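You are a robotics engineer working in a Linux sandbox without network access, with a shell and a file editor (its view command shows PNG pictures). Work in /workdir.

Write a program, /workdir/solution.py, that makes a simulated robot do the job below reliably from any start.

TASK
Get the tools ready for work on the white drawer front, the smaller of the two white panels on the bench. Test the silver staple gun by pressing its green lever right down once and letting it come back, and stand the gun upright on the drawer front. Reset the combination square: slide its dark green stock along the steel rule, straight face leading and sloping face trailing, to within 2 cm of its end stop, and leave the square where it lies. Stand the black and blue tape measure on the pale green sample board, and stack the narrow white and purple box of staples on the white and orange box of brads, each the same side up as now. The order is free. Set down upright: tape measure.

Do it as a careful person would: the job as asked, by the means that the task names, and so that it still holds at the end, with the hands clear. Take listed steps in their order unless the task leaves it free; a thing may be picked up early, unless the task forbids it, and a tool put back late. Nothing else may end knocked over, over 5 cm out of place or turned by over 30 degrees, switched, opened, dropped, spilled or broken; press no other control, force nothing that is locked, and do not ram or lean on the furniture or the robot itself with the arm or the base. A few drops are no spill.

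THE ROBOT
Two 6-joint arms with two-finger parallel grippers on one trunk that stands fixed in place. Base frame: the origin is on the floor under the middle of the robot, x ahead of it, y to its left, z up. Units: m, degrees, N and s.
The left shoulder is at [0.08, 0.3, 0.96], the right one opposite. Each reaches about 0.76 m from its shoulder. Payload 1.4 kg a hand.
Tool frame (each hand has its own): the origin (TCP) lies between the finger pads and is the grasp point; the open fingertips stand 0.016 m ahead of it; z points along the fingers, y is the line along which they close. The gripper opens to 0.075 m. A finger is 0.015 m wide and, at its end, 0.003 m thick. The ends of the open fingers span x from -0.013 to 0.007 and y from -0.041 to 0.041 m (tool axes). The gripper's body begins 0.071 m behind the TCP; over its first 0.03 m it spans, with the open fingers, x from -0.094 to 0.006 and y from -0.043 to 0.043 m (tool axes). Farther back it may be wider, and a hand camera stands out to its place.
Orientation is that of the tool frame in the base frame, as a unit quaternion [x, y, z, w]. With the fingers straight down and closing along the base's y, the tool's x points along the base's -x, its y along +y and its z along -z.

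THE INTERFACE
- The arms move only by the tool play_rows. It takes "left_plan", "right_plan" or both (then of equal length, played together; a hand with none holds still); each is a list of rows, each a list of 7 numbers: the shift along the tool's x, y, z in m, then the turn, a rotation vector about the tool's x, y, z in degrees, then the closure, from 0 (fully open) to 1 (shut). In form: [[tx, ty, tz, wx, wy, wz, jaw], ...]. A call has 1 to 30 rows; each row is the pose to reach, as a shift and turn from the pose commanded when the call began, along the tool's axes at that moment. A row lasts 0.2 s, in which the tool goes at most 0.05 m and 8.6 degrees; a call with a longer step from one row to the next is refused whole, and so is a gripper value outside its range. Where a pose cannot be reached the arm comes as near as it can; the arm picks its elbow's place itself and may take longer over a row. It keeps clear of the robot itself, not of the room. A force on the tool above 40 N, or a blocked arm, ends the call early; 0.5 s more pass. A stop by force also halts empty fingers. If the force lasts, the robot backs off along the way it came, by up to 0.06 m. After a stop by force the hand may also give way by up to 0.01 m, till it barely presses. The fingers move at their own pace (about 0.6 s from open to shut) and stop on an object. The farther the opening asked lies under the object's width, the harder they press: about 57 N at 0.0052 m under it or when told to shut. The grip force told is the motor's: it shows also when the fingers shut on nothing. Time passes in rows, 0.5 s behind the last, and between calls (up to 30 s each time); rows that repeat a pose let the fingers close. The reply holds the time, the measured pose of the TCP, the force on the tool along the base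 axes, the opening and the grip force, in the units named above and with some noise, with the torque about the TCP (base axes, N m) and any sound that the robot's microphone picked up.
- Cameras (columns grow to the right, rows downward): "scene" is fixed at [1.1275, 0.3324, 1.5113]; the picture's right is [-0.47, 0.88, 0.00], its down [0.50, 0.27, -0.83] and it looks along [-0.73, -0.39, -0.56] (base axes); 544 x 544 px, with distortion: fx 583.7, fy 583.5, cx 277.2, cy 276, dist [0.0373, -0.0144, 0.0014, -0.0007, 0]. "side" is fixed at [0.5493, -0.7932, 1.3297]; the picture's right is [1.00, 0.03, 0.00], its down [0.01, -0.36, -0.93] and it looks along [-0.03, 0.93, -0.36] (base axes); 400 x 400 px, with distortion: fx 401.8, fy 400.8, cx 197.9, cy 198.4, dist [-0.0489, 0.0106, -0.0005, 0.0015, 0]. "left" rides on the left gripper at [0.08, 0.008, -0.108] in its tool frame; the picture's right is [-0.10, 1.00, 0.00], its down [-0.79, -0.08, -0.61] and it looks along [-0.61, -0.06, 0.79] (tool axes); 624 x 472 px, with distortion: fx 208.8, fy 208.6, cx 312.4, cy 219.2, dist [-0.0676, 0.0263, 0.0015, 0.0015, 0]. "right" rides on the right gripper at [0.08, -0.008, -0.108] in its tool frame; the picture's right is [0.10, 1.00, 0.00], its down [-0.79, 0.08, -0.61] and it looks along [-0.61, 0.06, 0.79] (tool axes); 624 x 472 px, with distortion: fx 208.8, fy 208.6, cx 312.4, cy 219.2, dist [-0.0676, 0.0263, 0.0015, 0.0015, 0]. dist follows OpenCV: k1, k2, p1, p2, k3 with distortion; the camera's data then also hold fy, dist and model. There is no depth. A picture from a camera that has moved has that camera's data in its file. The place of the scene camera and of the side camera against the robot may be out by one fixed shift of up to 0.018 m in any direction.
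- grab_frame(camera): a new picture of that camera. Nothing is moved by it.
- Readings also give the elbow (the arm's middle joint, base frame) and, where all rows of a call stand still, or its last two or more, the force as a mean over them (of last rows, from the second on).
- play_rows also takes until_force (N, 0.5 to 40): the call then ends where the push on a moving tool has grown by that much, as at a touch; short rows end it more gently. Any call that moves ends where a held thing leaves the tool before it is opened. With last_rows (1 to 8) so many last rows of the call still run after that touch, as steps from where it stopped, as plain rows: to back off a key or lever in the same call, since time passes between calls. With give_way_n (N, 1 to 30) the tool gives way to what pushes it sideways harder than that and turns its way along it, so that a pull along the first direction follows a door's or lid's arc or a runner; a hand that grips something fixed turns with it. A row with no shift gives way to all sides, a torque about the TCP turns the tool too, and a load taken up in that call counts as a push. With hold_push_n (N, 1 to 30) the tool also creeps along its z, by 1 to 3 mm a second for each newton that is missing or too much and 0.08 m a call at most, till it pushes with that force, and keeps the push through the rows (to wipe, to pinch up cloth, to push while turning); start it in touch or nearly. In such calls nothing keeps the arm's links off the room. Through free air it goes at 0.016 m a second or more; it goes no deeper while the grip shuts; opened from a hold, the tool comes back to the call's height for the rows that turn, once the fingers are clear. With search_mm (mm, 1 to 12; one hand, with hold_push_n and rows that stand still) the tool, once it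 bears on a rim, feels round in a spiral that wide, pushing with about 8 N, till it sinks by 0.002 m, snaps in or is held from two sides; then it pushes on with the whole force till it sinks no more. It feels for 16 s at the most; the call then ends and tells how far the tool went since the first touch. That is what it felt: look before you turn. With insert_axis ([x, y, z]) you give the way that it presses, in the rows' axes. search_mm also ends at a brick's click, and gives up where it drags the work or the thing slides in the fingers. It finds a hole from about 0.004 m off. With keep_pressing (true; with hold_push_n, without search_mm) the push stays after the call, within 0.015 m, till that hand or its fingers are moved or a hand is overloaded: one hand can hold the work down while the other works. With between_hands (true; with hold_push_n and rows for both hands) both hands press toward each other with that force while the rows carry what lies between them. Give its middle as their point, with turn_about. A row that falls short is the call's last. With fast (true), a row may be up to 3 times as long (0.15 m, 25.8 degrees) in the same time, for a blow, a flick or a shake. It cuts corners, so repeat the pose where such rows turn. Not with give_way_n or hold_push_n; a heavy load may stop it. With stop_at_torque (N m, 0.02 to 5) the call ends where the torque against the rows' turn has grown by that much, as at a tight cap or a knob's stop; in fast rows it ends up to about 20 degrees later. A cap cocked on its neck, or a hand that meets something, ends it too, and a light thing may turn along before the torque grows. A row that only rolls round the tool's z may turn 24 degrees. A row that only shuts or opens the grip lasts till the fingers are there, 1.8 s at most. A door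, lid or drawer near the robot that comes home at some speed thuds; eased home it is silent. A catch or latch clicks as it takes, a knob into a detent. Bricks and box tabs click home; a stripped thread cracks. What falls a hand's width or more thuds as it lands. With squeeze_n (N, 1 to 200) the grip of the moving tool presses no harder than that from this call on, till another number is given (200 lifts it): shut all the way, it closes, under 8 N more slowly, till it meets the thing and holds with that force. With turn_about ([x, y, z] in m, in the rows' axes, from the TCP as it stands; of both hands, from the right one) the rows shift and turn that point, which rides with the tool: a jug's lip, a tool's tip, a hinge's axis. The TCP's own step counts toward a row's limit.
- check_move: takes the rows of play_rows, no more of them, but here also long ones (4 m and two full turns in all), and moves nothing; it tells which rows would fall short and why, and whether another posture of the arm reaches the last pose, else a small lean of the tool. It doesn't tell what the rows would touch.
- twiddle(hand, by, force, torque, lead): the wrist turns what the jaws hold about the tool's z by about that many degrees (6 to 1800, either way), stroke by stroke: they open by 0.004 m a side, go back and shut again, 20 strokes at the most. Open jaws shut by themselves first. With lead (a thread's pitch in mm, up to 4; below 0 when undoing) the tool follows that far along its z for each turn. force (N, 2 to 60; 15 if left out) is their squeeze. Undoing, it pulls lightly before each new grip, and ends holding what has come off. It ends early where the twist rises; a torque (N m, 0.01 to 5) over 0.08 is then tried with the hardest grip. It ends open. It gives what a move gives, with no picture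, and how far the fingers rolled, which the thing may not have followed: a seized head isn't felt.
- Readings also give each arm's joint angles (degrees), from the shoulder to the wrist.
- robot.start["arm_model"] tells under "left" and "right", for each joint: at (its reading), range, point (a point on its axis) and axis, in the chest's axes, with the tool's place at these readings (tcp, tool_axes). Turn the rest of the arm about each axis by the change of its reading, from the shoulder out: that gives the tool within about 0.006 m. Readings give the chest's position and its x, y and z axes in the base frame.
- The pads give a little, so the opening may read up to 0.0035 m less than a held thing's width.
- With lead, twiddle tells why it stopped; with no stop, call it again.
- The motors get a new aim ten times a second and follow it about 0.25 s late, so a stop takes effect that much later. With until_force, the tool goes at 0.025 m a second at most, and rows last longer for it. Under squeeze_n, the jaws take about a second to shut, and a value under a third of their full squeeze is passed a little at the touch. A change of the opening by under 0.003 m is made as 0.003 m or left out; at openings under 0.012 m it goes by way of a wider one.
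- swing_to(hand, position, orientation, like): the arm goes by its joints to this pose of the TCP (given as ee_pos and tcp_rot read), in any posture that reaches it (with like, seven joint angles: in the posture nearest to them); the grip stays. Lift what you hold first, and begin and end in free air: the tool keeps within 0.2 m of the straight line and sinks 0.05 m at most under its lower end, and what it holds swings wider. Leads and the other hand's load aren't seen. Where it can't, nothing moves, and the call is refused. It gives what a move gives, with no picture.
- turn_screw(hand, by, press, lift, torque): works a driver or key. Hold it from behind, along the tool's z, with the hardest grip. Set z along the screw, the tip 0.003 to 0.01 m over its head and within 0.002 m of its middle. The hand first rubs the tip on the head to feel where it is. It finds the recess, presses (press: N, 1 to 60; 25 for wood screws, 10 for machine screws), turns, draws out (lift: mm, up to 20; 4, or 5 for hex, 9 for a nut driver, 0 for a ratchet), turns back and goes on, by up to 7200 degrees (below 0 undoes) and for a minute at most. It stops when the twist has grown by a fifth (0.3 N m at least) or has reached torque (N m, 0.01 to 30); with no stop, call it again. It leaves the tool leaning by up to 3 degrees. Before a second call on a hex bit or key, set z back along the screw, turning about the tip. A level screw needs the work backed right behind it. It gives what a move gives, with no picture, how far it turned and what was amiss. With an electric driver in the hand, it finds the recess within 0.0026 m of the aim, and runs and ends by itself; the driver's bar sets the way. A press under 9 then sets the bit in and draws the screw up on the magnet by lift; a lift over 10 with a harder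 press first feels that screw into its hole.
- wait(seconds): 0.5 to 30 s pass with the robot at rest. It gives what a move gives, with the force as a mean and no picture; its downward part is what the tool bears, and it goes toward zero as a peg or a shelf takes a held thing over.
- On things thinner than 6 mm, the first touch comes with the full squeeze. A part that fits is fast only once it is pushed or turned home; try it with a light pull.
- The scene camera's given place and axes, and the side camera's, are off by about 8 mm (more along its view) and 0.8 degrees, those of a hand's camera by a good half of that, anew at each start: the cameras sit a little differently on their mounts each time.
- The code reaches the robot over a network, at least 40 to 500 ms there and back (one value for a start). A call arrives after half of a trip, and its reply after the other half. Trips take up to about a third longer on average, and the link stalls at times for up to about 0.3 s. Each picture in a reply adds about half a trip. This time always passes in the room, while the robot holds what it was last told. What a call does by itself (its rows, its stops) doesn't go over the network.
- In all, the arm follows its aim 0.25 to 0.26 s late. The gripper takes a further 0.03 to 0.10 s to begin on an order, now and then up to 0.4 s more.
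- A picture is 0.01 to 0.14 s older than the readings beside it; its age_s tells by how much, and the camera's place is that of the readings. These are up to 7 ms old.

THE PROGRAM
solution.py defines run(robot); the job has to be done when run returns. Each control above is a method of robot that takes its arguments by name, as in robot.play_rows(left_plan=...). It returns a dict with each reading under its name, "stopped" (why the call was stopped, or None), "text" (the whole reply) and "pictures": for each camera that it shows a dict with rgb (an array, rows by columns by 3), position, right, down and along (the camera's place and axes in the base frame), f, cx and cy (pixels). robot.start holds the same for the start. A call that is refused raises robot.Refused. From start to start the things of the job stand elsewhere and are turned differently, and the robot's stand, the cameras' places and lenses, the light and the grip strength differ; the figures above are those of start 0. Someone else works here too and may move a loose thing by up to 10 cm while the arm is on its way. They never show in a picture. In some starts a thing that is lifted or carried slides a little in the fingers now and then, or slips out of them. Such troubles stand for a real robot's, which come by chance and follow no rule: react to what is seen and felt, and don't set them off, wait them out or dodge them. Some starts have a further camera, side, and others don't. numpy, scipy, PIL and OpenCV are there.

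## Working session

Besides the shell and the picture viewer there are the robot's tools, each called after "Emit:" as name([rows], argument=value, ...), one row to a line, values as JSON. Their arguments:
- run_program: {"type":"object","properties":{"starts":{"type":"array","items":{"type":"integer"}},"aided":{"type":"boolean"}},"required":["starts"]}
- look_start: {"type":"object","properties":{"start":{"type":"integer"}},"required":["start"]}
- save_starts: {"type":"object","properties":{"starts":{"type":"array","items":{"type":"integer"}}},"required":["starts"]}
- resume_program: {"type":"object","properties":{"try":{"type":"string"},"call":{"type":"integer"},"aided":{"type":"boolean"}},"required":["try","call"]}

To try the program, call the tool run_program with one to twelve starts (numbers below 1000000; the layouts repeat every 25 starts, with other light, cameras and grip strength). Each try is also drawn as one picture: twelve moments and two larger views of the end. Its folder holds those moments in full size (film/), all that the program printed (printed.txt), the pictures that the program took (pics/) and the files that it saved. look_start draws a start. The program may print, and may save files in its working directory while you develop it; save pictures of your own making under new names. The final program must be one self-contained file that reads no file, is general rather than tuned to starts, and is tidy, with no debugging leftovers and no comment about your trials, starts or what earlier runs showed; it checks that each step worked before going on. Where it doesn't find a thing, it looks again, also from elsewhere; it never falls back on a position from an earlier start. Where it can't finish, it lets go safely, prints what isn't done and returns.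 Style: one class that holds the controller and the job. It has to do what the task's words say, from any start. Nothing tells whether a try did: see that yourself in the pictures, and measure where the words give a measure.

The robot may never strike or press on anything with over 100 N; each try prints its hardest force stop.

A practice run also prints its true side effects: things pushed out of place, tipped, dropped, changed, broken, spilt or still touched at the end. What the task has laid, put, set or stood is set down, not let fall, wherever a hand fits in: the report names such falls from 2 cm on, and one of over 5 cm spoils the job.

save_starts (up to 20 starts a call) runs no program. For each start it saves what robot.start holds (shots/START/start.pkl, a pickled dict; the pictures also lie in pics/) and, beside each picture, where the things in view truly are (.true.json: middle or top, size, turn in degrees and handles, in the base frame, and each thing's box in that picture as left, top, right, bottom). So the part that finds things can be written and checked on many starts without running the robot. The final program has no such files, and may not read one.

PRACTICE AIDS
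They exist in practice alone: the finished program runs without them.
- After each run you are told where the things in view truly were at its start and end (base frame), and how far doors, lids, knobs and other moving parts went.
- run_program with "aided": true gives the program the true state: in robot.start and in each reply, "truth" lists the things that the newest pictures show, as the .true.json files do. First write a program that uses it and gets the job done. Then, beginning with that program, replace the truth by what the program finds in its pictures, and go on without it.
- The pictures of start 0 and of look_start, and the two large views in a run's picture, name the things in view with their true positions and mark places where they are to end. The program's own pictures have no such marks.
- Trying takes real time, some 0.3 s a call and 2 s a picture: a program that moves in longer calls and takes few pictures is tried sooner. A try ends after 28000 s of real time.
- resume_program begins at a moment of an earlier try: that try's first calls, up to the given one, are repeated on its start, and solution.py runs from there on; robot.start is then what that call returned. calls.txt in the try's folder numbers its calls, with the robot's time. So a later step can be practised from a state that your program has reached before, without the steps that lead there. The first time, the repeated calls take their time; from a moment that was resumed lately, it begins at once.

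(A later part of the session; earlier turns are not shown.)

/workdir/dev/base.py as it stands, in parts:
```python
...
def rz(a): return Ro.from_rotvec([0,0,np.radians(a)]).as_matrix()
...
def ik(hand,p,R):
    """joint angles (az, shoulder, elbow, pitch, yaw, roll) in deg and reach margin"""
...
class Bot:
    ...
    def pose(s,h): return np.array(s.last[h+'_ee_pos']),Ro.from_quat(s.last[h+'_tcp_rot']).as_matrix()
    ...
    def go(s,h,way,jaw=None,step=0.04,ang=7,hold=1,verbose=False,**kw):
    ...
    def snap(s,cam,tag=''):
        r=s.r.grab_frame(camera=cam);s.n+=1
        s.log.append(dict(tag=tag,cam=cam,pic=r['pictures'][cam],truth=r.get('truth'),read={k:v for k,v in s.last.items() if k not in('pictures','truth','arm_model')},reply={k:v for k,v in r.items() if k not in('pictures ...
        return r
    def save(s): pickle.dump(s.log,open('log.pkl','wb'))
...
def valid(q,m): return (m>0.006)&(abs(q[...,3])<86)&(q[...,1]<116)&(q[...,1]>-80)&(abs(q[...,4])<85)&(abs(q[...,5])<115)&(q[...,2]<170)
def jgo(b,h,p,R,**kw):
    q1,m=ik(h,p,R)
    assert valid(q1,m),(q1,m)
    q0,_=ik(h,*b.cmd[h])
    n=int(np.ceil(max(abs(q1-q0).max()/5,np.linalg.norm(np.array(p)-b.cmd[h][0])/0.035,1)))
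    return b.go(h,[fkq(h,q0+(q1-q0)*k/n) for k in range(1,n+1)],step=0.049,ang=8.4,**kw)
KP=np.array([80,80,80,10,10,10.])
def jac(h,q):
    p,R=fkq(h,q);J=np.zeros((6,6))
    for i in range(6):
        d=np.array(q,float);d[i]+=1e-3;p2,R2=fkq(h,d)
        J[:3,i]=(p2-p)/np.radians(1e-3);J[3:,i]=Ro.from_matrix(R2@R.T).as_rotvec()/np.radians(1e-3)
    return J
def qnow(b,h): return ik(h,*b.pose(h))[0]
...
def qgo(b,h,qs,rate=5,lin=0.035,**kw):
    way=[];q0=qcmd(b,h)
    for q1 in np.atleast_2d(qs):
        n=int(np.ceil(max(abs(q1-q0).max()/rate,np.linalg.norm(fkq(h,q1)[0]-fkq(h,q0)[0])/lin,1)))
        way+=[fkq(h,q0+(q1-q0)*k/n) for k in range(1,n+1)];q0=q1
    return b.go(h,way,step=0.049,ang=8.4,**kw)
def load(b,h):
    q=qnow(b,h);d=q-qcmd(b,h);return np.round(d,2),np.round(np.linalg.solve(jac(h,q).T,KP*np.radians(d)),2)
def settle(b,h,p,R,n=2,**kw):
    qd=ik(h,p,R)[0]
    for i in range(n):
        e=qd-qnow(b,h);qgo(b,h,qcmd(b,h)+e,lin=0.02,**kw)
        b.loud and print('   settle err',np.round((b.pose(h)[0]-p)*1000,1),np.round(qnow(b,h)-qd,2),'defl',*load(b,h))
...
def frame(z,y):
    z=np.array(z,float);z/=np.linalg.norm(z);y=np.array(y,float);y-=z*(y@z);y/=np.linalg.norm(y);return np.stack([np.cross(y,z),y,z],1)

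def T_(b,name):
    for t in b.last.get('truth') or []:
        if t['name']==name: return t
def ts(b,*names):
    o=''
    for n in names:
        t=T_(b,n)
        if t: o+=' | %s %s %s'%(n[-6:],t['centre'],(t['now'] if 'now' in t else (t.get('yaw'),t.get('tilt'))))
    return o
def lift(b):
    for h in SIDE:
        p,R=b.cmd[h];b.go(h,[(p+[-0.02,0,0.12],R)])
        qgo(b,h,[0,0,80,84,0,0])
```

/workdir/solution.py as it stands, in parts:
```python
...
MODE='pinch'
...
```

Emit:
run_program(starts=[3,7], aided=true)

```text
start 3: the program ran to its end; ended at 26 s after 18 calls; force stops 0; side effects: none; picture: runs/010_start3/film.png
truly, at the start (base frame, m): staple gun lever middle [0.58, -0.225, 0.985], turned to -0.0 degrees (shut 0.0, open 18.0); staple gun middle [0.58, -0.2, 0.942], turned -90.0 degrees; drawer front middle [0.75, -0.05, 0.889], turned -90.0 degrees; tape measure middle [0.485, -0.096, 0.913], turned 92.0 degrees; painted sample board middle [0.58, -0.235, 0.886], turned -90.0 degrees; square stock middle [0.609, 0.041, 0.888], slid to 0.08 (shut 0.0, open 0.18); staple box middle [0.497, 0.0, 0.892], turned 14.0 degrees; brad box middle [0.48, -0.26, 0.895], turned -90.0 degrees; combination square middle [0.57, 0.03, 0.881], turned -90.0 degrees; lamp lead connector middle [0.725, -0.395, 0.884], turned -90.0 degrees; lamp lead middle [0.73, -0.455, 0.883]; lamp lead splice middle [0.73, -0.53, 0.883], turned -90.0 degrees; lamp lead middle [0.73, -0.605, 0.883]
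truly, at the end (base frame, m): staple gun lever middle [0.579, -0.225, 0.985], turned to -0.0 degrees (shut 0.0, open 18.0); staple gun middle [0.581, -0.201, 0.942], turned -93.0 degrees; drawer front middle [0.75, -0.05, 0.889], turned -90.0 degrees; tape measure middle [0.485, -0.096, 0.913], turned 92.0 degrees; painted sample board middle [0.58, -0.235, 0.886], turned -90.0 degrees; square stock middle [0.609, 0.041, 0.888], slid to 0.08 (shut 0.0, open 0.18); staple box middle [0.497, 0.0, 0.892], turned 14.0 degrees; brad box middle [0.48, -0.26, 0.895], turned -90.0 degrees; lamp lead connector middle [0.725, -0.395, 0.884], turned -90.0 degrees; lamp lead middle [0.73, -0.455, 0.883]; impact driver direction switch middle [0.794, -0.436, 1.122], turned to -24.0 degrees (shut -24.0, open 24.0); impact driver middle [0.821, -0.432, 1.023], turned 10.0 degrees; impact driver battery middle [0.83, -0.43, 0.905], turned 10.0 degrees; impact driver battery left release key middle [0.852, -0.387, 0.906], turned to -0.0 degrees (shut 0.0, open 8.0); impact driver trigger middle [0.859, -0.425, 1.04], slid to -0.0 (shut 0.0, open 0.008); lamp lead splice middle [0.73, -0.53, 0.883], turned -90.0 degrees
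truly, parts that move: staple gun lever turns from 0 (shut) to 18 (open) degrees: -0 at the start, -0 to 9.1 on the way, -0 at the end; square stock slides from 0 (shut) to 180 (open) mm: 80 at the start, 80 to 80 on the way, 80 at the end; impact driver direction switch turns from -24 (shut) to 24 (open) degrees: -24 at the start, -24 to -24 on the way, -24 at the end; impact driver trigger slides from 0 (shut) to 8 (open) mm: -0 at the start, -0 to -0 on the way, -0 at the end; impact driver battery left release key turns from 0 (shut) to 8 (open) degrees: -0 at the start, -0 to -0 on the way, -0 at the end
tilt 17 (array([-2.6721, 45.3169, 42.5292, 75.1713,  0.781 , 87.4445]), np.float64(0.016174693375319626))
12 t=17.4 right p [ 0.581  -0.2785  0.9833] err mm [ 2.3  1.8 -4.8] rot [ 0.4  0.  -0.1] F [2.1, -0.1, 0.2] T [0.12, -0.1, -0.08] w 0.022 55.1 q [-2.8, 45.9, 0.0, 41.8, 75.6, 89.0, 87.8]
 |  lever [0.576, -0.225, 0.986] -0.0 | le gun [0.578, -0.2, 0.943] (-89.0, 3)
13 F 8 moved [-0.7  0.3 -5.9] [ 0.26 -3.2  -1.16 -3.21  1.43  1.41] [5.0, -0.4, 9.0]  |  lever [0.576, -0.225, 0.984] 1.7 | le gun [0.578, -0.2, 0.943] (-89.0, 3)
14 F 13 moved [ -2.3   0.2 -16.8] [ 0.3  -5.21 -1.96 -4.79  2.79  2.55] [-4.9, 0.7, 10.3]  |  lever [0.576, -0.225, 0.979] 6.2 | le gun [0.577, -0.2, 0.943] (-89.0, 4)
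15 F 17 moved [ -2.5   0.4 -23.3] [ 0.27 -6.57 -3.46 -5.67  4.32  2.97] [1.0, -0.4, 17.7]  |  lever [0.575, -0.224, 0.975] 9.1 | le gun [0.577, -0.2, 0.943] (-89.0, 4)
   !! stopped in row 5 (right hand): the arm was blocked; the commanded pose is now the measured one
16 F 33 moved [  4.8   2.  -11.8] [0. 0. 0. 0. 0. 0.] [-4.9, -1.0, 6.3]  |  lever [0.582, -0.225, 0.98] 4.2 | le gun [0.583, -0.2, 0.942] (-91.0, 1)
17 F -1 moved [ -3.8   0.9 -39.2] [ 0.01  1.93  1.55  0.79 -0.68 -0.13] [-1.6, -0.8, -0.2]  |  lever [0.579, -0.225, 0.985] -0.0 | le gun [0.581, -0.201, 0.942] (-93.0, 0)
17 F -2 moved [-1.9  0.  38.7] [-0.12  0.52 -0.04 -0.03  0.21  0.18] [-4.0, 0.2, -3.6]  |  lever [0.579, -0.225, 0.985] -0.0 | le gun [0.581, -0.201, 0.942] (-93.0, 0)

start 7: the program ran to its end; ended at 27 s after 18 calls; force stops 0; side effects: none; picture: runs/010_start7/film.png
truly, at the start (base frame, m): staple gun lever middle [0.58, -0.175, 0.985], turned to -0.0 degrees (shut 0.0, open 18.0); staple gun middle [0.58, -0.15, 0.942], turned -90.0 degrees; drawer front middle [0.748, -0.012, 0.889], turned 91.0 degrees; tape measure middle [0.466, -0.075, 0.913], turned 85.0 degrees; painted sample board middle [0.58, -0.185, 0.886], turned -90.0 degrees; square stock middle [0.609, 0.091, 0.888], slid to 0.08 (shut 0.0, open 0.18); staple box middle [0.512, 0.029, 0.892], turned 105.0 degrees; brad box middle [0.48, -0.21, 0.895], turned -90.0 degrees; combination square middle [0.57, 0.08, 0.881], turned -90.0 degrees; lamp lead connector middle [0.725, -0.345, 0.884], turned -90.0 degrees; lamp lead middle [0.73, -0.405, 0.883]; lamp lead splice middle [0.73, -0.48, 0.883], turned -90.0 degrees; lamp lead middle [0.73, -0.555, 0.883]; cross-head screwdriver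 middle [0.57, -0.745, 0.895], turned -90.0 degrees; impact driver battery middle [0.83, -0.38, 0.905], turned 10.0 degrees
truly, at the end (base frame, m): staple gun lever middle [0.589, -0.172, 0.985], turned to -0.0 degrees (shut 0.0, open 18.0); staple gun middle [0.591, -0.147, 0.942], turned -95.0 degrees; drawer front middle [0.748, -0.012, 0.889], turned 91.0 degrees; tape measure middle [0.466, -0.075, 0.913], turned 85.0 degrees; painted sample board middle [0.58, -0.185, 0.886], turned -90.0 degrees; square stock middle [0.609, 0.091, 0.888], slid to 0.08 (shut 0.0, open 0.18); staple box middle [0.512, 0.029, 0.892], turned 105.0 degrees; brad box middle [0.48, -0.21, 0.895], turned -90.0 degrees; lamp lead connector middle [0.725, -0.345, 0.884], turned -90.0 degrees; lamp lead middle [0.73, -0.405, 0.883]; impact driver direction switch middle [0.794, -0.386, 1.122], turned to -24.0 degrees (shut -24.0, open 24.0); impact driver middle [0.821, -0.382, 1.023], turned 10.0 degrees; impact driver trigger middle [0.859, -0.375, 1.04], slid to -0.0 (shut 0.0, open 0.008); impact driver battery middle [0.83, -0.38, 0.905], turned 10.0 degrees; impact driver battery left release key middle [0.852, -0.337, 0.906], turned to -0.0 degrees (shut 0.0, open 8.0); lamp lead splice middle [0.73, -0.48, 0.883], turned -90.0 degrees
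truly, parts that move: staple gun lever turns from 0 (shut) to 18 (open) degrees: -0 at the start, -0 to 8.8 on the way, -0 at the end; square stock slides from 0 (shut) to 180 (open) mm: 80 at the start, 80 to 80 on the way, 80 at the end; impact driver direction switch turns from -24 (shut) to 24 (open) degrees: -24 at the start, -24 to -24 on the way, -24 at the end; impact driver trigger slides from 0 (shut) to 8 (open) mm: -0 at the start, -0 to -0 on the way, -0 at the end; impact driver battery left release key turns from 0 (shut) to 8 (open) degrees: -0 at the start, -0 to -0 on the way, -0 at the end
tilt 17 (array([ 3.3994, 45.4615, 42.2715, 75.2952, -0.9934, 93.2512]), np.float64(0.015887731610169875))
12 t=17.7 right p [ 0.5788 -0.2278  0.9884] err mm [-0.7 -0.8  0.6] rot [-0.2 -0.3 -0.2] F [-6.2, -0.6, -0.6] T [-0.03, -0.03, 0.02] w 0.0231 50.7 q [3.4, 46.4, 0.0, 39.7, 77.5, 91.0, 93.5]
 |  lever [0.58, -0.175, 0.985] -0.0 | le gun [0.58, -0.15, 0.942] (-90.0, 0)
13 F 8 moved [-1.5 -0.6 -7.8] [ 0.01 -3.45 -0.28 -4.01  1.68  0.5 ] [1.9, -0.2, 8.4]  |  lever [0.579, -0.175, 0.982] 2.6 | le gun [0.579, -0.15, 0.942] (-90.0, 1)
14 F 13 moved [ -2.6   0.8 -18.6] [-0.13 -4.74 -2.27 -5.11  4.05  1.28] [3.4, -0.2, 14.2]  |  lever [0.579, -0.174, 0.977] 6.9 | le gun [0.579, -0.15, 0.942] (-90.0, 1)
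15 F 17 moved [ -3.2   1.2 -24.2] [ 0.02 -5.84 -4.6  -5.41  4.94  1.74] [3.4, -0.5, 19.1]  |  lever [0.579, -0.174, 0.975] 8.8 | le gun [0.579, -0.15, 0.942] (-90.0, 1)
   !! heard: thud
   !! stopped in row 6 (right hand): the arm was blocked; the commanded pose is now the measured one
16 F 33 moved [  8.6   4.2 -11. ] [0. 0. 0. 0. 0. 0.] [-9.4, -2.2, 5.4]  |  lever [0.592, -0.172, 0.983] 2.5 | le gun [0.592, -0.147, 0.943] (-95.0, 3)
17 F -1 moved [ -2.6   3.2 -53.3] [ 0.59  3.76  0.6   2.36 -2.27 -0.04] [0.1, -0.4, -0.2]  |  lever [0.589, -0.172, 0.985] -0.0 | le gun [0.591, -0.147, 0.942] (-95.0, 0)
17 F -2 moved [-1.5 -0.7 34.4] [-0.02 -0.17  0.89 -0.37 -0.08  0.47] [-2.0, -0.6, -1.1]  |  lever [0.589, -0.172, 0.985] -0.0 | le gun [0.591, -0.147, 0.942] (-95.0, 0)
```

```bash
cd /workdir; cat runs/01[01]*/printed.txt | cut -c1-200 | grep .
```

```text
tilt 17 (array([-2.6721, 45.3169, 42.5292, 75.1713,  0.781 , 87.4445]), np.float64(0.016174693375319626))
12 t=17.4 right p [ 0.581  -0.2785  0.9833] err mm [ 2.3  1.8 -4.8] rot [ 0.4  0.  -0.1] F [2.1, -0.1, 0.2] T [0.12, -0.1, -0.08] w 0.022 55.1 q [-2.8, 45.9, 0.0, 41.8, 75.6, 89.0, 87.8]
 |  lever [0.576, -0.225, 0.986] -0.0 | le gun [0.578, -0.2, 0.943] (-89.0, 3)
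13 F 8 moved [-0.7  0.3 -5.9] [ 0.26 -3.2  -1.16 -3.21  1.43  1.41] [5.0, -0.4, 9.0]  |  lever [0.576, -0.225, 0.984] 1.7 | le gun [0.578, -0.2, 0.943] (-89.0, 3)
14 F 13 moved [ -2.3   0.2 -16.8] [ 0.3  -5.21 -1.96 -4.79  2.79  2.55] [-4.9, 0.7, 10.3]  |  lever [0.576, -0.225, 0.979] 6.2 | le gun [0.577, -0.2, 0.943] (-89.0, 4)
15 F 17 moved [ -2.5   0.4 -23.3] [ 0.27 -6.57 -3.46 -5.67  4.32  2.97] [1.0, -0.4, 17.7]  |  lever [0.575, -0.224, 0.975] 9.1 | le gun [0.577, -0.2, 0.943] (-89.0, 4)
   !! stopped in row 5 (right hand): the arm was blocked; the commanded pose is now the measured one
16 F 33 moved [  4.8   2.  -11.8] [0. 0. 0. 0. 0. 0.] [-4.9, -1.0, 6.3]  |  lever [0.582, -0.225, 0.98] 4.2 | le gun [0.583, -0.2, 0.942] (-91.0, 1)
17 F -1 moved [ -3.8   0.9 -39.2] [ 0.01  1.93  1.55  0.79 -0.68 -0.13] [-1.6, -0.8, -0.2]  |  lever [0.579, -0.225, 0.985] -0.0 | le gun [0.581, -0.201, 0.942] (-93.0, 0)
17 F -2 moved [-1.9  0.  38.7] [-0.12  0.52 -0.04 -0.03  0.21  0.18] [-4.0, 0.2, -3.6]  |  lever [0.579, -0.225, 0.985] -0.0 | le gun [0.581, -0.201, 0.942] (-93.0, 0)
tilt 17 (array([ 3.3994, 45.4615, 42.2715, 75.2952, -0.9934, 93.2512]), np.float64(0.015887731610169875))
12 t=17.7 right p [ 0.5788 -0.2278  0.9884] err mm [-0.7 -0.8  0.6] rot [-0.2 -0.3 -0.2] F [-6.2, -0.6, -0.6] T [-0.03, -0.03, 0.02] w 0.0231 50.7 q [3.4, 46.4, 0.0, 39.7, 77.5, 91.0, 93.5]
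 |  lever [0.58, -0.175, 0.985] -0.0 | le gun [0.58, -0.15, 0.942] (-90.0, 0)
13 F 8 moved [-1.5 -0.6 -7.8] [ 0.01 -3.45 -0.28 -4.01  1.68  0.5 ] [1.9, -0.2, 8.4]  |  lever [0.579, -0.175, 0.982] 2.6 | le gun [0.579, -0.15, 0.942] (-90.0, 1)
14 F 13 moved [ -2.6   0.8 -18.6] [-0.13 -4.74 -2.27 -5.11  4.05  1.28] [3.4, -0.2, 14.2]  |  lever [0.579, -0.174, 0.977] 6.9 | le gun [0.579, -0.15, 0.942] (-90.0, 1)
15 F 17 moved [ -3.2   1.2 -24.2] [ 0.02 -5.84 -4.6  -5.41  4.94  1.74] [3.4, -0.5, 19.1]  |  lever [0.579, -0.174, 0.975] 8.8 | le gun [0.579, -0.15, 0.942] (-90.0, 1)
   !! heard: thud
   !! stopped in row 6 (right hand): the arm was blocked; the commanded pose is now the measured one
16 F 33 moved [  8.6   4.2 -11. ] [0. 0. 0. 0. 0. 0.] [-9.4, -2.2, 5.4]  |  lever [0.592, -0.172, 0.983] 2.5 | le gun [0.592, -0.147, 0.943] (-95.0, 3)
17 F -1 moved [ -2.6   3.2 -53.3] [ 0.59  3.76  0.6   2.36 -2.27 -0.04] [0.1, -0.4, -0.2]  |  lever [0.589, -0.172, 0.985] -0.0 | le gun [0.591, -0.147, 0.942] (-95.0, 0)
17 F -2 moved [-1.5 -0.7 34.4] [-0.02 -0.17  0.89 -0.37 -0.08  0.47] [-2.0, -0.6, -1.1]  |  lever [0.589, -0.172, 0.985] -0.0 | le gun [0.591, -0.147, 0.942] (-95.0, 0)
```

```bash
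cd /workdir; cat > dev/e7.py <<'E'
def press(b,robot,T,MODE,L,up,fyr,tq,rotf):
    h='right'
    t=T_(b,'staple gun lever') or T['staple gun lever']
    pv=np.array(t['pivot']);ax=np.array(t['axis']);A=rz(np.degrees(np.arctan2(ax[1],ax[0])))
    arc=lambda d:pv+L*A@np.array([0,-np.cos(np.radians(d)),-np.sin(np.radians(d))])
    for a in range(6,50,1):
        R=A@frame([np.sin(np.radians(a)),0,-np.cos(np.radians(a))],[1,0,0])
        if valid(*ik(h,arc(0)+[0,0,up+0.008],R)):break
    print(MODE,L,up,fyr,tq,rotf,'tilt',a)
    R2=A@frame([np.sin(np.radians(a+10)),0,-np.cos(np.radians(a+10))],[1,0,0])
    tgt=arc(0)-R[:,2]*up/-R[2,2] if MODE=='pinch' else arc(0)+[0,0,0.007]-R[:,2]*0.016
    jgo(b,h,tgt+[0,0,0.035],R2,jaw=0 if MODE=='pinch' else 1)
    settle(b,h,tgt,R,3);b.snap(h,'pinch')
    b.go(h,[b.cmd[h]],jaw=1,hold=4);b.snap(h,'pinched')
    p0,R0=b.pose(h);print(np.round((p0-tgt)*1000,1),b.last[h+'_width'],ts(b,'staple gun lever','staple gun'))
    def qF(F,drop):
        ang=np.clip(18*drop/0.052,0,18)
        pd=p0+arc(ang)-arc(0);pd[2]=p0[2]-drop;qd=ik(h,pd,Ro.from_rotvec(ax*np.radians(ang*rotf)).as_matrix()@R0)[0]
        return qd+np.degrees(jac(h,qd).T@[*(A@[0,fyr*F*ang/18,-F]),*(ax*tq*min(1,F/12))]/KP)
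    def rep(F):print(b.n,'F',F,np.round((b.pose(h)[0]-p0)*1000,1),load(b,h)[0].round(1),b.last[h+'_wrist_force'],ts(b,'staple gun lever','staple gun'))
    Fo=4
    for F in (8,12,16,19,21,22.5,24,25.5,27,28.5,30):
        drop=p0[2]-b.pose(h)[0][2]+0.002*(F-Fo);Fo=F
        qgo(b,h,qF(F,drop),lin=0.015,hold=1);rep(F)
        if 'thud' in b.last['text'] or b.last['stopped']:break
    if not b.last['stopped']:
        qgo(b,h,[qF(F*k,drop*max(0,k-0.15)/0.85) for k in (.75,.5,.25,0)],lin=0.02,hold=1);rep(0)
    b.go(h,[b.cmd[h]],jaw=0 if MODE=='pinch' else 1,hold=4)
    b.last=robot.swing_to(hand=h,position=list(tgt+[0,0,0.035]),orientation=list(Ro.from_matrix(R2).as_quat()),like=b.last[h+'_joint angles']);b.cmd[h]=(tgt+[0,0,0.035],R2);b.last=dict(b.last,truth=b.snap(h)['truth']);rep(-2)
def run(robot):
    b=Bot(robot);lift(b)
    T={t['name']:t for t in robot.start['truth']}
    press(b,robot,T,'pinch',0.120,0.009,0.3,0.3,1.1)
    press(b,robot,T,'tip',0.118,0.021,0.3,0,0.5)
    b.save()
E
cat dev/base.py dev/e7.py > solution.py
```

```text
(no output)
```

Emit:
run_program(starts=[3,7], aided=true)

```text
start 3: the program ran to its end; ended at 53 s after 44 calls; force stops 0; side effects: none; picture: runs/011_start3/film.png
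truly, at the start (base frame, m): staple gun lever middle [0.58, -0.225, 0.985], turned to -0.0 degrees (shut 0.0, open 18.0); staple gun middle [0.58, -0.2, 0.942], turned -90.0 degrees; drawer front middle [0.75, -0.05, 0.889], turned -90.0 degrees; tape measure middle [0.485, -0.096, 0.913], turned 92.0 degrees; painted sample board middle [0.58, -0.235, 0.886], turned -90.0 degrees; square stock middle [0.609, 0.041, 0.888], slid to 0.08 (shut 0.0, open 0.18); staple box middle [0.497, 0.0, 0.892], turned 14.0 degrees; brad box middle [0.48, -0.26, 0.895], turned -90.0 degrees; combination square middle [0.57, 0.03, 0.881], turned -90.0 degrees; lamp lead connector middle [0.725, -0.395, 0.884], turned -90.0 degrees; lamp lead middle [0.73, -0.455, 0.883]; lamp lead splice middle [0.73, -0.53, 0.883], turned -90.0 degrees; lamp lead middle [0.73, -0.605, 0.883]
truly, at the end (base frame, m): staple gun lever middle [0.587, -0.22, 0.985], turned to -0.0 degrees (shut 0.0, open 18.0); staple gun middle [0.589, -0.196, 0.942], turned -96.0 degrees; drawer front middle [0.75, -0.05, 0.889], turned -90.0 degrees; tape measure middle [0.485, -0.096, 0.913], turned 92.0 degrees; painted sample board middle [0.58, -0.234, 0.886], turned -90.0 degrees; square stock middle [0.609, 0.041, 0.888], slid to 0.08 (shut 0.0, open 0.18); staple box middle [0.497, 0.0, 0.892], turned 14.0 degrees; brad box middle [0.48, -0.26, 0.895], turned -90.0 degrees; lamp lead connector middle [0.725, -0.395, 0.884], turned -90.0 degrees; lamp lead middle [0.73, -0.455, 0.883]; impact driver direction switch middle [0.794, -0.436, 1.122], turned to -24.0 degrees (shut -24.0, open 24.0); impact driver middle [0.821, -0.432, 1.023], turned 10.0 degrees; impact driver trigger middle [0.859,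 -0.425, 1.04], slid to -0.0 (shut 0.0, open 0.008); impact driver battery left release key middle [0.852, -0.387, 0.906], turned to -0.0 degrees (shut 0.0, open 8.0); impact driver battery middle [0.83, -0.43, 0.905], turned 10.0 degrees; lamp lead splice middle [0.73, -0.53, 0.883], turned -90.0 degrees
truly, parts that move: staple gun lever turns from 0 (shut) to 18 (open) degrees: -0 at the start, -0 to 16.6 on the way, -0 at the end; square stock slides from 0 (shut) to 180 (open) mm: 80 at the start, 80 to 80 on the way, 80 at the end; impact driver direction switch turns from -24 (shut) to 24 (open) degrees: -24 at the start, -24 to -24 on the way, -24 at the end; impact driver trigger slides from 0 (shut) to 8 (open) mm: -0 at the start, -0 to -0 on the way, -0 at the end; impact driver battery left release key turns from 0 (shut) to 8 (open) degrees: -0 at the start, -0 to -0 on the way, -0 at the end
 [0.2, -5.8, 29.3]  |  lever [0.576, -0.221, 0.968] 15.9 | le gun [0.578, -0.198, 0.943] (-89.0, 3)
   !! stopped in row 2 (right hand): the arm was blocked; the commanded pose is now the measured one
21 F 28.5 [ 6.9  5.3 -4.4] [0. 0. 0. 0. 0. 0.] [-3.2, -2.6, 6.1]  |  lever [0.588, -0.221, 0.984] 1.1 | le gun [0.59, -0.196, 0.942] (-94.0, 0)
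23 F -2 [-1.5 -0.5 43. ] [-0.2  0.4 -0.4 -0.1  0.3  0.2] [-2.9, 0.4, -3.4]  |  lever [0.588, -0.221, 0.985] -0.0 | le gun [0.59, -0.196, 0.942] (-94.0, 0)
tip 0.118 0.021 0.3 0 0.5 tilt 19
[ 1.6 -0.4 -0.9] 0.0  |  lever [0.588, -0.221, 0.985] -0.0 | le gun [0.59, -0.196, 0.942] (-94.0, 0)
31 F 8 [-0.5 -1.  -7.9] [-0.1 -2.1 -3.4 -2.3  1.2  0.6] [6.1, 0.4, 11.1]  |  lever [0.588, -0.221, 0.981] 3.0 | le gun [0.59, -0.196, 0.942] (-94.0, 0)
32 F 12 [ -1.5   0.  -13.4] [-0.3 -4.2 -3.8 -4.4  1.6  0.9] [-0.1, -1.7, 13.7]  |  lever [0.588, -0.221, 0.979] 5.3 | le gun [0.59, -0.196, 0.942] (-94.0, 0)
33 F 16 [ -2.8   0.1 -19.9] [-0.6 -6.  -3.9 -6.5  1.9  1.2] [-5.0, -1.3, 16.1]  |  lever [0.588, -0.221, 0.976] 7.7 | le gun [0.59, -0.196, 0.942] (-94.0, 0)
34 F 19 [ -3.1   0.7 -24.9] [-0.9 -6.9 -4.9 -7.5  2.1  1.5] [-3.8, -2.6, 18.3]  |  lever [0.588, -0.22, 0.974] 10.0 | le gun [0.59, -0.196, 0.942] (-94.0, 0)
35 F 21 [ -4.4   1.  -29.7] [-1.1 -7.6 -5.2 -8.2  2.2  1.6] [-0.6, -2.9, 21.7]  |  lever [0.589, -0.22, 0.972] 11.3 | le gun [0.59, -0.196, 0.942] (-94.0, 0)
36 F 22.5 [ -4.6   1.6 -33.2] [-1.3 -8.6 -4.8 -9.5  1.9  1.7] [-2.4, -3.1, 22.4]  |  lever [0.589, -0.219, 0.971] 12.6 | le gun [0.59, -0.196, 0.942] (-94.0, 0)
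37 F 24 [ -4.7   2.  -39.1] [-1.6 -8.6 -5.7 -9.7  1.9  1.8] [-0.4, -3.8, 23.8]  |  lever [0.589, -0.219, 0.97] 13.6 | le gun [0.59, -0.196, 0.942] (-94.0, 0)
38 F 25.5 [ -4.8   3.  -43.4] [ -2.   -9.2  -6.2 -10.2   1.6   1.8] [-0.8, -5.1, 25.7]  |  lever [0.589, -0.218, 0.968] 15.4 | le gun [0.59, -0.196, 0.942] (-94.0, 0)
39 F 27 [ -5.    3.7 -46.1] [ -2.6 -10.   -6.4 -10.9   2.1   1.8] [-2.5, -6.2, 28.6]  |  lever [0.589, -0.218, 0.966] 16.6 | le gun [0.591, -0.195, 0.942] (-94.0, 0)
   !! stopped in row 1 (right hand): the arm was blocked (hand on something outside); the commanded pose is now the measured one
40 F 28.5 [ 11.9   5.7 -16.1] [0. 0. 0. 0. 0. 0.] [1.7, 0.2, 7.0]  |  lever [0.581, -0.22, 0.983] 2.7 | le gun [0.586, -0.195, 0.943] (-94.0, 5)
42 F -2 [ 0.8 -0.1 25.7] [-0.2  0.9  0.8 -0.9  0.5  0. ] [3.3, -1.1, -0.3]  |  lever [0.587, -0.22, 0.985] -0.0 | le gun [0.589, -0.196, 0.942] (-96.0, 0)

start 7: the program ran to its end; ended at 55 s after 43 calls; force stops 0; side effects: none; picture: runs/011_start7/film.png
truly, at the start (base frame, m): staple gun lever middle [0.58, -0.175, 0.985], turned to -0.0 degrees (shut 0.0, open 18.0); staple gun middle [0.58, -0.15, 0.942], turned -90.0 degrees; drawer front middle [0.748, -0.012, 0.889], turned 91.0 degrees; tape measure middle [0.466, -0.075, 0.913], turned 85.0 degrees; painted sample board middle [0.58, -0.185, 0.886], turned -90.0 degrees; square stock middle [0.609, 0.091, 0.888], slid to 0.08 (shut 0.0, open 0.18); staple box middle [0.512, 0.029, 0.892], turned 105.0 degrees; brad box middle [0.48, -0.21, 0.895], turned -90.0 degrees; combination square middle [0.57, 0.08, 0.881], turned -90.0 degrees; lamp lead connector middle [0.725, -0.345, 0.884], turned -90.0 degrees; lamp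 lead middle [0.73, -0.405, 0.883]; lamp lead splice middle [0.73, -0.48, 0.883], turned -90.0 degrees; lamp lead middle [0.73, -0.555, 0.883]; cross-head screwdriver middle [0.57, -0.745, 0.895], turned -90.0 degrees; impact driver battery middle [0.83, -0.38, 0.905], turned 10.0 degrees
truly, at the end (base frame, m): staple gun lever middle [0.583, -0.169, 0.985], turned to -0.0 degrees (shut 0.0, open 18.0); staple gun middle [0.582, -0.144, 0.942], turned -88.0 degrees; drawer front middle [0.748, -0.012, 0.889], turned 91.0 degrees; tape measure middle [0.466, -0.075, 0.913], turned 85.0 degrees; painted sample board middle [0.58, -0.184, 0.886], turned -90.0 degrees; square stock middle [0.609, 0.091, 0.888], slid to 0.08 (shut 0.0, open 0.18); staple box middle [0.512, 0.029, 0.892], turned 105.0 degrees; brad box middle [0.48, -0.21, 0.895], turned -90.0 degrees; lamp lead connector middle [0.725, -0.345, 0.884], turned -90.0 degrees; lamp lead middle [0.73, -0.405, 0.883]; impact driver direction switch middle [0.794, -0.386, 1.122], turned to -24.0 degrees (shut -24.0, open 24.0); impact driver middle [0.821, -0.382, 1.023], turned 10.0 degrees; impact driver trigger middle [0.859, -0.375, 1.04], slid to -0.0 (shut 0.0, open 0.008); impact driver battery middle [0.83, -0.38, 0.905], turned 10.0 degrees; impact driver battery left release key middle [0.852, -0.337, 0.906], turned to -0.0 degrees (shut 0.0, open 8.0); lamp lead splice middle [0.73, -0.48, 0.883], turned -90.0 degrees
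truly, parts that move: staple gun lever turns from 0 (shut) to 18 (open) degrees: -0 at the start, -0 to 17.5 on the way, -0 at the end; square stock slides from 0 (shut) to 180 (open) mm: 80 at the start, 80 to 80 on the way, 80 at the end; impact driver direction switch turns from -24 (shut) to 24 (open) degrees: -24 at the start, -24 to -24 on the way, -24 at the end; impact driver trigger slides from 0 (shut) to 8 (open) mm: -0 at the start, -0 to -0 on the way, -0 at the end; impact driver battery left release key turns from 0 (shut) to 8 (open) degrees: -0 at the start, -0 to -0 on the way, -0 at the end
!! heard: thud
19 F 25.5 [ -4.8   7.9 -52.4] [-2.5 -9.  -5.2 -9.4  6.2  1.2] [-2.3, -7.6, 23.3]  |  lever [0.58, -0.171, 0.965] 17.5 | le gun [0.58, -0.149, 0.942] (-90.0, 0)
20 F 0 [-0.4  1.4 -0.2] [-0.2 -0.4  1.  -0.7  1.2 -0.1] [5.9, -0.3, 2.0]  |  lever [0.58, -0.173, 0.985] -0.0 | le gun [0.58, -0.148, 0.942] (-90.0, 0)
22 F -2 [ 0.9 -2.3 32.2] [-0.2  0.8 -0.7  0.4  0.2  0. ] [13.6, -0.4, 4.8]  |  lever [0.58, -0.173, 0.985] -0.0 | le gun [0.58, -0.148, 0.942] (-90.0, 0)
tip 0.118 0.021 0.3 0 0.5 tilt 19
[ 0.1  0.4 -3.6] 0.0  |  lever [0.58, -0.173, 0.985] -0.0 | le gun [0.58, -0.148, 0.942] (-90.0, 0)
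30 F 8 [ -0.6  -1.1 -10.2] [-0.2 -2.4 -2.3 -3.   1.2  0.4] [1.6, 1.0, 8.1]  |  lever [0.58, -0.173, 0.981] 3.3 | le gun [0.58, -0.148, 0.942] (-90.0, 0)
31 F 12 [ -1.9   0.1 -17.4] [-0.5 -4.8 -2.2 -5.4  1.9  0.7] [2.5, -0.4, 13.3]  |  lever [0.58, -0.173, 0.978] 6.0 | le gun [0.58, -0.148, 0.942] (-90.0, 0)
32 F 16 [ -2.6   0.8 -24.2] [-1.  -6.  -3.5 -6.7  2.7  1. ] [-5.7, -2.9, 15.3]  |  lever [0.58, -0.172, 0.976] 8.3 | le gun [0.581, -0.148, 0.942] (-90.0, 0)
33 F 19 [ -3.    1.5 -28.9] [-1.4 -7.  -4.3 -7.8  3.2  1.4] [-2.9, -3.2, 17.3]  |  lever [0.58, -0.172, 0.973] 10.1 | le gun [0.581, -0.148, 0.942] (-90.0, 0)
34 F 21 [ -3.9   2.3 -34.6] [-1.7 -7.4 -4.8 -8.4  3.5  1.4] [0.6, -3.3, 20.6]  |  lever [0.58, -0.171, 0.972] 11.9 | le gun [0.581, -0.148, 0.942] (-90.0, 0)
35 F 22.5 [ -4.2   3.1 -37.3] [-2.  -8.2 -5.2 -9.   3.5  1.5] [-0.2, -5.8, 22.6]  |  lever [0.58, -0.171, 0.97] 12.9 | le gun [0.581, -0.148, 0.942] (-90.0, 0)
36 F 24 [ -4.2   4.1 -42.3] [-2.2 -8.3 -5.8 -9.4  3.3  1.7] [0.4, -6.0, 23.5]  |  lever [0.58, -0.17, 0.969] 13.8 | le gun [0.581, -0.147, 0.942] (-90.0, 0)
37 F 25.5 [ -4.7   5.1 -47. ] [ -2.4  -9.1  -5.9 -10.1   2.7   1.9] [-0.8, -6.8, 24.9]  |  lever [0.581, -0.17, 0.968] 15.2 | le gun [0.581, -0.147, 0.942] (-90.0, 0)
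38 F 27 [ -4.6   6.4 -50.7] [ -2.9  -9.7  -6.2 -10.9   3.    2.1] [-0.6, -7.9, 27.6]  |  lever [0.581, -0.169, 0.966] 16.6 | le gun [0.581, -0.147, 0.942] (-90.0, 0)
   !! heard: thud
   !! stopped in row 2 (right hand): the arm was blocked (hand on something outside); the commanded pose is now the measured one
39 F 28.5 [ 12.4   8.6 -14.5] [0. 0. 0. 0. 0. 0.] [-2.7, -2.4, 8.8]  |  lever [0.584, -0.168, 0.98] 4.8 | le gun [0.583, -0.144, 0.942] (-88.0, 1)
41 F -2 [ 1.4 -0.2 24.5] [-0.1  1.5  0.2  0.   0.3  0.5] [-2.8, -0.4, -3.6]  |  lever [0.583, -0.169, 0.985] -0.0 | le gun [0.582, -0.144, 0.942] (-88.0, 0)
```

```bash
cd /workdir; for s in 3 7; do head -14 runs/011_start$s/printed.txt | cut -c1-170; done
```

```text
pinch 0.12 0.009 0.3 0.3 1.1 tilt 17
[ 3.6 -0.2 -8. ] 0.0228  |  lever [0.577, -0.225, 0.985] -0.0 | le gun [0.578, -0.2, 0.943] (-89.0, 2)
12 F 8 [-1.3  1.4 -8.2] [-0.2 -3.2 -1.  -3.4  1.5  0.4] [1.9, -1.3, 8.0]  |  lever [0.576, -0.225, 0.982] 3.4 | le gun [0.578, -0.2, 0.943] (-89.0, 3)
13 F 12 [ -2.4   2.  -15.4] [-0.4 -5.1 -1.4 -5.2  2.   0.4] [2.5, -0.4, 12.7]  |  lever [0.576, -0.225, 0.978] 6.5 | le gun [0.578, -0.2, 0.943] (-89.0, 3)
14 F 16 [ -3.6   3.1 -21.6] [-0.7 -6.7 -2.4 -6.3  3.   1. ] [2.5, -3.3, 16.8]  |  lever [0.576, -0.224, 0.975] 9.2 | le gun [0.578, -0.2, 0.943] (-89.0, 3)
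15 F 19 [ -4.9   4.  -27.9] [-1.  -7.6 -2.8 -7.2  4.1  1.1] [2.5, -4.1, 20.6]  |  lever [0.576, -0.223, 0.973] 11.1 | le gun [0.578, -0.2, 0.943] (-89.0, 3)
16 F 21 [ -4.8   4.7 -30.9] [-1.2 -8.  -4.3 -7.1  4.2  1.3] [0.3, -4.2, 22.1]  |  lever [0.576, -0.223, 0.972] 12.3 | le gun [0.578, -0.199, 0.943] (-89.0, 3)
17 F 22.5 [ -4.8   5.1 -33.9] [-1.5 -8.4 -4.6 -7.6  5.2  1.4] [-0.4, -3.1, 23.0]  |  lever [0.576, -0.222, 0.97] 13.8 | le gun [0.578, -0.199, 0.943] (-89.0, 3)
18 F 24 [ -5.    6.3 -37.5] [-1.7 -8.8 -5.1 -8.   5.6  1.7] [-2.9, -3.4, 22.4]  |  lever [0.576, -0.222, 0.969] 15.1 | le gun [0.578, -0.199, 0.943] (-89.0, 3)
19 F 25.5 [ -5.3   6.9 -43.3] [-1.8 -9.1 -5.5 -8.3  5.6  1.7] [-3.0, -3.9, 24.3]  |  lever [0.576, -0.221, 0.968] 15.9 | le gun [0.578, -0.199, 0.943] (-89.0, 3)
20 F 27 [ -5.4   7.5 -43.5] [ -1.9 -10.   -6.9  -7.7   4.7   1.8] [0.2, -5.8, 29.3]  |  lever [0.576, -0.221, 0.968] 15.9 | le gun [0.578, -0.198, 0.943] (-89.0, 3)
   !! stopped in row 2 (right hand): the arm was blocked; the commanded pose is now the measured one
21 F 28.5 [ 6.9  5.3 -4.4] [0. 0. 0. 0. 0. 0.] [-3.2, -2.6, 6.1]  |  lever [0.588, -0.221, 0.984] 1.1 | le gun [0.59, -0.196, 0.942] (-94.0, 0)
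23 F -2 [-1.5 -0.5 43. ] [-0.2  0.4 -0.4 -0.1  0.3  0.2] [-2.9, 0.4, -3.4]  |  lever [0.588, -0.221, 0.985] -0.0 | le gun [0.59, -0.196, 0.942] (-94.0, 0)
pinch 0.12 0.009 0.3 0.3 1.1 tilt 17
[ 0.5  1.1 -0.2] 0.0227  |  lever [0.58, -0.175, 0.985] -0.0 | le gun [0.58, -0.15, 0.942] (-90.0, 0)
12 F 8 [-1.4 -0.2 -8.5] [-0.1 -3.5 -0.7 -3.7  0.6  0.2] [-1.2, -0.9, 5.5]  |  lever [0.58, -0.175, 0.982] 3.0 | le gun [0.58, -0.15, 0.942] (-90.0, 0)
13 F 12 [ -1.6   1.2 -18.4] [-0.4 -4.3 -2.3 -4.7  1.6  0.4] [4.2, -1.9, 13.3]  |  lever [0.58, -0.174, 0.977] 6.9 | le gun [0.58, -0.15, 0.942] (-90.0, 0)
14 F 16 [ -2.7   2.3 -27.9] [-1.  -5.4 -3.9 -5.4  3.   0.6] [3.4, -4.1, 15.6]  |  lever [0.58, -0.174, 0.973] 10.5 | le gun [0.58, -0.15, 0.942] (-90.0, 0)
15 F 19 [ -2.9   3.5 -34.3] [-1.4 -6.6 -4.6 -6.5  4.   0.7] [-0.5, -3.6, 17.7]  |  lever [0.58, -0.173, 0.97] 12.8 | le gun [0.58, -0.15, 0.942] (-90.0, 0)
16 F 21 [ -4.4   4.6 -39.5] [-1.7 -7.4 -4.9 -7.1  4.4  0.8] [-0.9, -4.4, 21.2]  |  lever [0.58, -0.172, 0.969] 14.0 | le gun [0.58, -0.149, 0.942] (-90.0, 0)
17 F 22.5 [ -4.5   5.6 -42.9] [-2.  -8.  -5.2 -7.7  4.9  0.8] [1.3, -7.3, 23.3]  |  lever [0.58, -0.172, 0.968] 15.4 | le gun [0.58, -0.149, 0.942] (-90.0, 0)
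18 F 24 [ -4.7   6.9 -46. ] [-2.2 -8.7 -5.3 -8.4  5.6  1.1] [0.4, -6.1, 23.8]  |  lever [0.58, -0.171, 0.966] 16.7 | le gun [0.58, -0.149, 0.942] (-90.0, 0)
   !! heard: thud
19 F 25.5 [ -4.8   7.9 -52.4] [-2.5 -9.  -5.2 -9.4  6.2  1.2] [-2.3, -7.6, 23.3]  |  lever [0.58, -0.171, 0.965] 17.5 | le gun [0.58, -0.149, 0.942] (-90.0, 0)
20 F 0 [-0.4  1.4 -0.2] [-0.2 -0.4  1.  -0.7  1.2 -0.1] [5.9, -0.3, 2.0]  |  lever [0.58, -0.173, 0.985] -0.0 | le gun [0.58, -0.148, 0.942] (-90.0, 0)
22 F -2 [ 0.9 -2.3 32.2] [-0.2  0.8 -0.7  0.4  0.2  0. ] [13.6, -0.4, 4.8]  |  lever [0.58, -0.173, 0.985] -0.0 | le gun [0.58, -0.148, 0.942] (-90.0, 0)
tip 0.118 0.021 0.3 0 0.5 tilt 19
```

```bash
cd /workdir; cat > dev/e8.py <<'E'
def run(robot):
    b=Bot(robot);lift(b);h='right';D=[]
    for q0 in (np.array([-10,40,55,60,0,60.]),np.array([-20,5,110,20,0,0.])):
        qgo(b,h,q0)
        for s in list(np.arange(0,2.01,.25))+list(np.arange(1.75,-2.01,-.25))+list(np.arange(-1.75,0.1,.25)):
            qgo(b,h,q0+s*np.array([1,1,-1,1,1,1]),hold=1);D.append(('st',q0,s,qnow(b,h),b.last[h+'_wrist_force']))
        for k in range(6):
            off=np.random.default_rng(k).uniform(-4,4,6);qgo(b,h,q0+off);
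            qgo(b,h,q0,lin=0.01);D.append(('plain',q0,k,qnow(b,h),0))
            A=np.array([0.5,1.2,-1.2,0.7,0.5,0.6])
            qgo(b,h,[q0+A*a for a in (1,1,-.85,-.85,.7,.7,-.55,-.55,.4,.4,-.25,-.25,0)],rate=8,lin=.045);D.append(('dith',q0,k,qnow(b,h),0))
    pickle.dump(D,open('D.pkl','wb'))
E
cat dev/base.py dev/e8.py > solution.py
```

```text
(no output)
```

Emit:
run_program(starts=[3,12])

```text
start 3: the program ran to its end; ended at 153 s after 108 calls; force stops 0; side effects: none; picture: runs/012_start3/film.png
truly, at the start (base frame, m): staple gun lever middle [0.58, -0.225, 0.985], turned to -0.0 degrees (shut 0.0, open 18.0); staple gun middle [0.58, -0.2, 0.942], turned -90.0 degrees; drawer front middle [0.75, -0.05, 0.889], turned -90.0 degrees; tape measure middle [0.485, -0.096, 0.913], turned 92.0 degrees; painted sample board middle [0.58, -0.235, 0.886], turned -90.0 degrees; square stock middle [0.609, 0.041, 0.888], slid to 0.08 (shut 0.0, open 0.18); staple box middle [0.497, 0.0, 0.892], turned 14.0 degrees; brad box middle [0.48, -0.26, 0.895], turned -90.0 degrees; combination square middle [0.57, 0.03, 0.881], turned -90.0 degrees; lamp lead connector middle [0.725, -0.395, 0.884], turned -90.0 degrees; lamp lead middle [0.73, -0.455, 0.883]; lamp lead splice middle [0.73, -0.53, 0.883], turned -90.0 degrees; lamp lead middle [0.73, -0.605, 0.883]
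truly, at the end (base frame, m): staple gun lever middle [0.58, -0.225, 0.985], turned to -0.0 degrees (shut 0.0, open 18.0); staple gun middle [0.58, -0.2, 0.942], turned -90.0 degrees; drawer front middle [0.75, -0.05, 0.889], turned -90.0 degrees; tape measure middle [0.485, -0.096, 0.913], turned 92.0 degrees; painted sample board middle [0.58, -0.235, 0.886], turned -90.0 degrees; square stock middle [0.609, 0.041, 0.888], slid to 0.08 (shut 0.0, open 0.18); staple box middle [0.497, 0.0, 0.892], turned 14.0 degrees; brad box middle [0.48, -0.26, 0.895], turned -90.0 degrees; lamp lead connector middle [0.725, -0.395, 0.884], turned -90.0 degrees; lamp lead middle [0.73, -0.455, 0.883]; lamp lead splice middle [0.73, -0.53, 0.883], turned -90.0 degrees; lamp lead middle [0.73, -0.605, 0.883]; cross-head screwdriver middle [0.57, -0.795, 0.895], turned -90.0 degrees; lamp lead connector middle [0.725, -0.665, 0.884], turned -90.0 degrees; impact driver direction switch middle [0.794, -0.436, 1.122], turned to -24.0 degrees (shut -24.0, open 24.0); impact driver middle [0.821, -0.432, 1.023], turned 10.0 degrees
truly, parts that move: staple gun lever turns from 0 (shut) to 18 (open) degrees: -0 at the start, -0 to -0 on the way, -0 at the end; square stock slides from 0 (shut) to 180 (open) mm: 80 at the start, 80 to 80 on the way, 80 at the end; impact driver direction switch turns from -24 (shut) to 24 (open) degrees: -24 at the start, -24 to -24 on the way, -24 at the end; impact driver battery left release key turns from 0 (shut) to 8 (open) degrees: -0 at the start, -0 to -0 on the way, -0 at the end; impact driver trigger slides from 0 (shut) to 8 (open) mm: -0 at the start, -0 to -0 on the way, -0 at the end

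start 12: the program ran to its end; ended at 153 s after 108 calls; force stops 0; side effects: none; picture: runs/012_start12/film.png
truly, at the start (base frame, m): staple gun lever middle [0.53, -0.125, 0.985], turned to -0.0 degrees (shut 0.0, open 18.0); staple gun middle [0.53, -0.1, 0.942], turned -90.0 degrees; drawer front middle [0.7, 0.05, 0.889], turned -90.0 degrees; tape measure middle [0.43, -0.04, 0.913], turned -90.0 degrees; painted sample board middle [0.53, -0.135, 0.886], turned -90.0 degrees; square stock middle [0.559, 0.141, 0.888], slid to 0.08 (shut 0.0, open 0.18); staple box middle [0.43, 0.165, 0.892], turned -111.0 degrees; brad box middle [0.43, -0.16, 0.895], turned -90.0 degrees; combination square middle [0.52, 0.13, 0.881], turned -90.0 degrees; lamp lead connector middle [0.675, -0.295, 0.884], turned -90.0 degrees; lamp lead middle [0.68, -0.355, 0.883]; lamp lead splice middle [0.68, -0.43, 0.883], turned -90.0 degrees; cross-head screwdriver middle [0.52, -0.695, 0.895], turned -90.0 degrees; lamp lead middle [0.68, -0.505, 0.883]
truly, at the end (base frame, m): staple gun lever middle [0.53, -0.125, 0.985], turned to -0.0 degrees (shut 0.0, open 18.0); staple gun middle [0.53, -0.1, 0.942], turned -90.0 degrees; drawer front middle [0.7, 0.05, 0.889], turned -90.0 degrees; tape measure middle [0.43, -0.04, 0.913], turned -90.0 degrees; painted sample board middle [0.53, -0.135, 0.886], turned -90.0 degrees; square stock middle [0.559, 0.141, 0.888], slid to 0.08 (shut 0.0, open 0.18); staple box middle [0.43, 0.165, 0.892], turned -111.0 degrees; brad box middle [0.43, -0.16, 0.895], turned -90.0 degrees; cross-head screwdriver middle [0.52, -0.695, 0.895], turned -90.0 degrees; lamp lead splice middle [0.68, -0.43, 0.883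], turned -90.0 degrees; lamp lead middle [0.68, -0.505, 0.883]; lamp lead middle [0.68, -0.355, 0.883]; lamp lead connector middle [0.675, -0.565, 0.884], turned -90.0 degrees; lamp lead connector middle [0.675, -0.295, 0.884], turned -90.0 degrees; combination square middle [0.52, 0.13, 0.881], turned -90.0 degrees; orbital sander battery left release key middle [0.742, -0.63, 1.012], turned to -0.0 degrees (shut 0.0, open 8.0)
truly, parts that move: staple gun lever turns from 0 (shut) to 18 (open) degrees: -0 at the start, -0 to -0 on the way, -0 at the end; square stock slides from 0 (shut) to 180 (open) mm: 80 at the start, 80 to 80 on the way, 80 at the end; impact driver direction switch turns from -24 (shut) to 24 (open) degrees: -24 at the start, -24 to -24 on the way, -24 at the end; impact driver trigger slides from 0 (shut) to 8 (open) mm: -0 at the start, -0 to -0 on the way, -0 at the end; impact driver battery left release key turns from 0 (shut) to 8 (open) degrees: -0 at the start, -0 to -0 on the way, -0 at the end; orbital sander battery left release key turns from 0 (shut) to 8 (open) degrees: -0 at the start, -0 to -0 on the way, -0 at the end
```

```bash
cd /workdir; cat > dev/a8.py <<'E'
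import pickle,glob,numpy as np,cv2
np.set_printoptions(precision=2,suppress=True,linewidth=170)
im=np.full((4*250,6*250,3),255,np.uint8);r=0
for f in sorted(glob.glob('runs/012*/D.pkl')):
    D=pickle.load(open(f,'rb'))
    for q2 in (40,5):
        S=[d for d in D if d[1][1]==q2]
        st=[d for d in S if d[0]=='st'];sg=np.array([1,1,-1,1,1,1])
        for j in range(6):
            P=np.array([[d[2]*sg[j],d[3][j]-d[1][j]] for d in st]);o=np.array([j*250+125,r*250+125])
            cv2.line(im,tuple(o+[-100,100]),tuple(o+[100,-100]),(200,200,200))
            pts=(o+P*[50,-50]).astype(np.int32);cv2.polylines(im,[pts],False,(255,0,0))
            for p in pts:cv2.circle(im,tuple(p),2,(0,0,255),-1)
        r+=1
        for k in('plain','dith'):
            E=np.array([d[3]-d[1] for d in S if d[0]==k]);print(f,q2,k,E.mean(0),E.std(0))
cv2.imwrite('view/m.png',im)
E
python dev/a8.py
```

```text
runs/012_start12/D.pkl 40 plain [ 0.03  0.33 -0.14  0.08  0.01 -0.  ] [0.25 0.5  0.77 0.33 0.32 0.24]
runs/012_start12/D.pkl 40 dith [ 0.03  0.31 -0.26  0.34 -0.04  0.1 ] [0.05 0.18 0.31 0.2  0.11 0.11]
runs/012_start12/D.pkl 5 plain [-0.03  0.07  0.25 -0.15  0.01 -0.09] [0.27 0.47 0.57 0.41 0.38 0.26]
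runs/012_start12/D.pkl 5 dith [ 0.02  0.25  0.14 -0.09 -0.01 -0.04] [0.07 0.08 0.13 0.09 0.08 0.03]
runs/012_start3/D.pkl 40 plain [ 0.14  0.15  0.17 -0.08 -0.24 -0.11] [0.08 0.77 0.5  0.51 0.36 0.31]
runs/012_start3/D.pkl 40 dith [ 0.08  0.17 -0.18  0.2  -0.1  -0.08] [0.07 0.1  0.3  0.21 0.1  0.2 ]
runs/012_start3/D.pkl 5 plain [ 0.05  0.03  0.19 -0.2  -0.04 -0.07] [0.14 0.47 0.52 0.56 0.21 0.35]
runs/012_start3/D.pkl 5 dith [ 0.04  0.17  0.04 -0.   -0.06 -0.05] [0.07 0.14 0.12 0.13 0.15 0.15]
```

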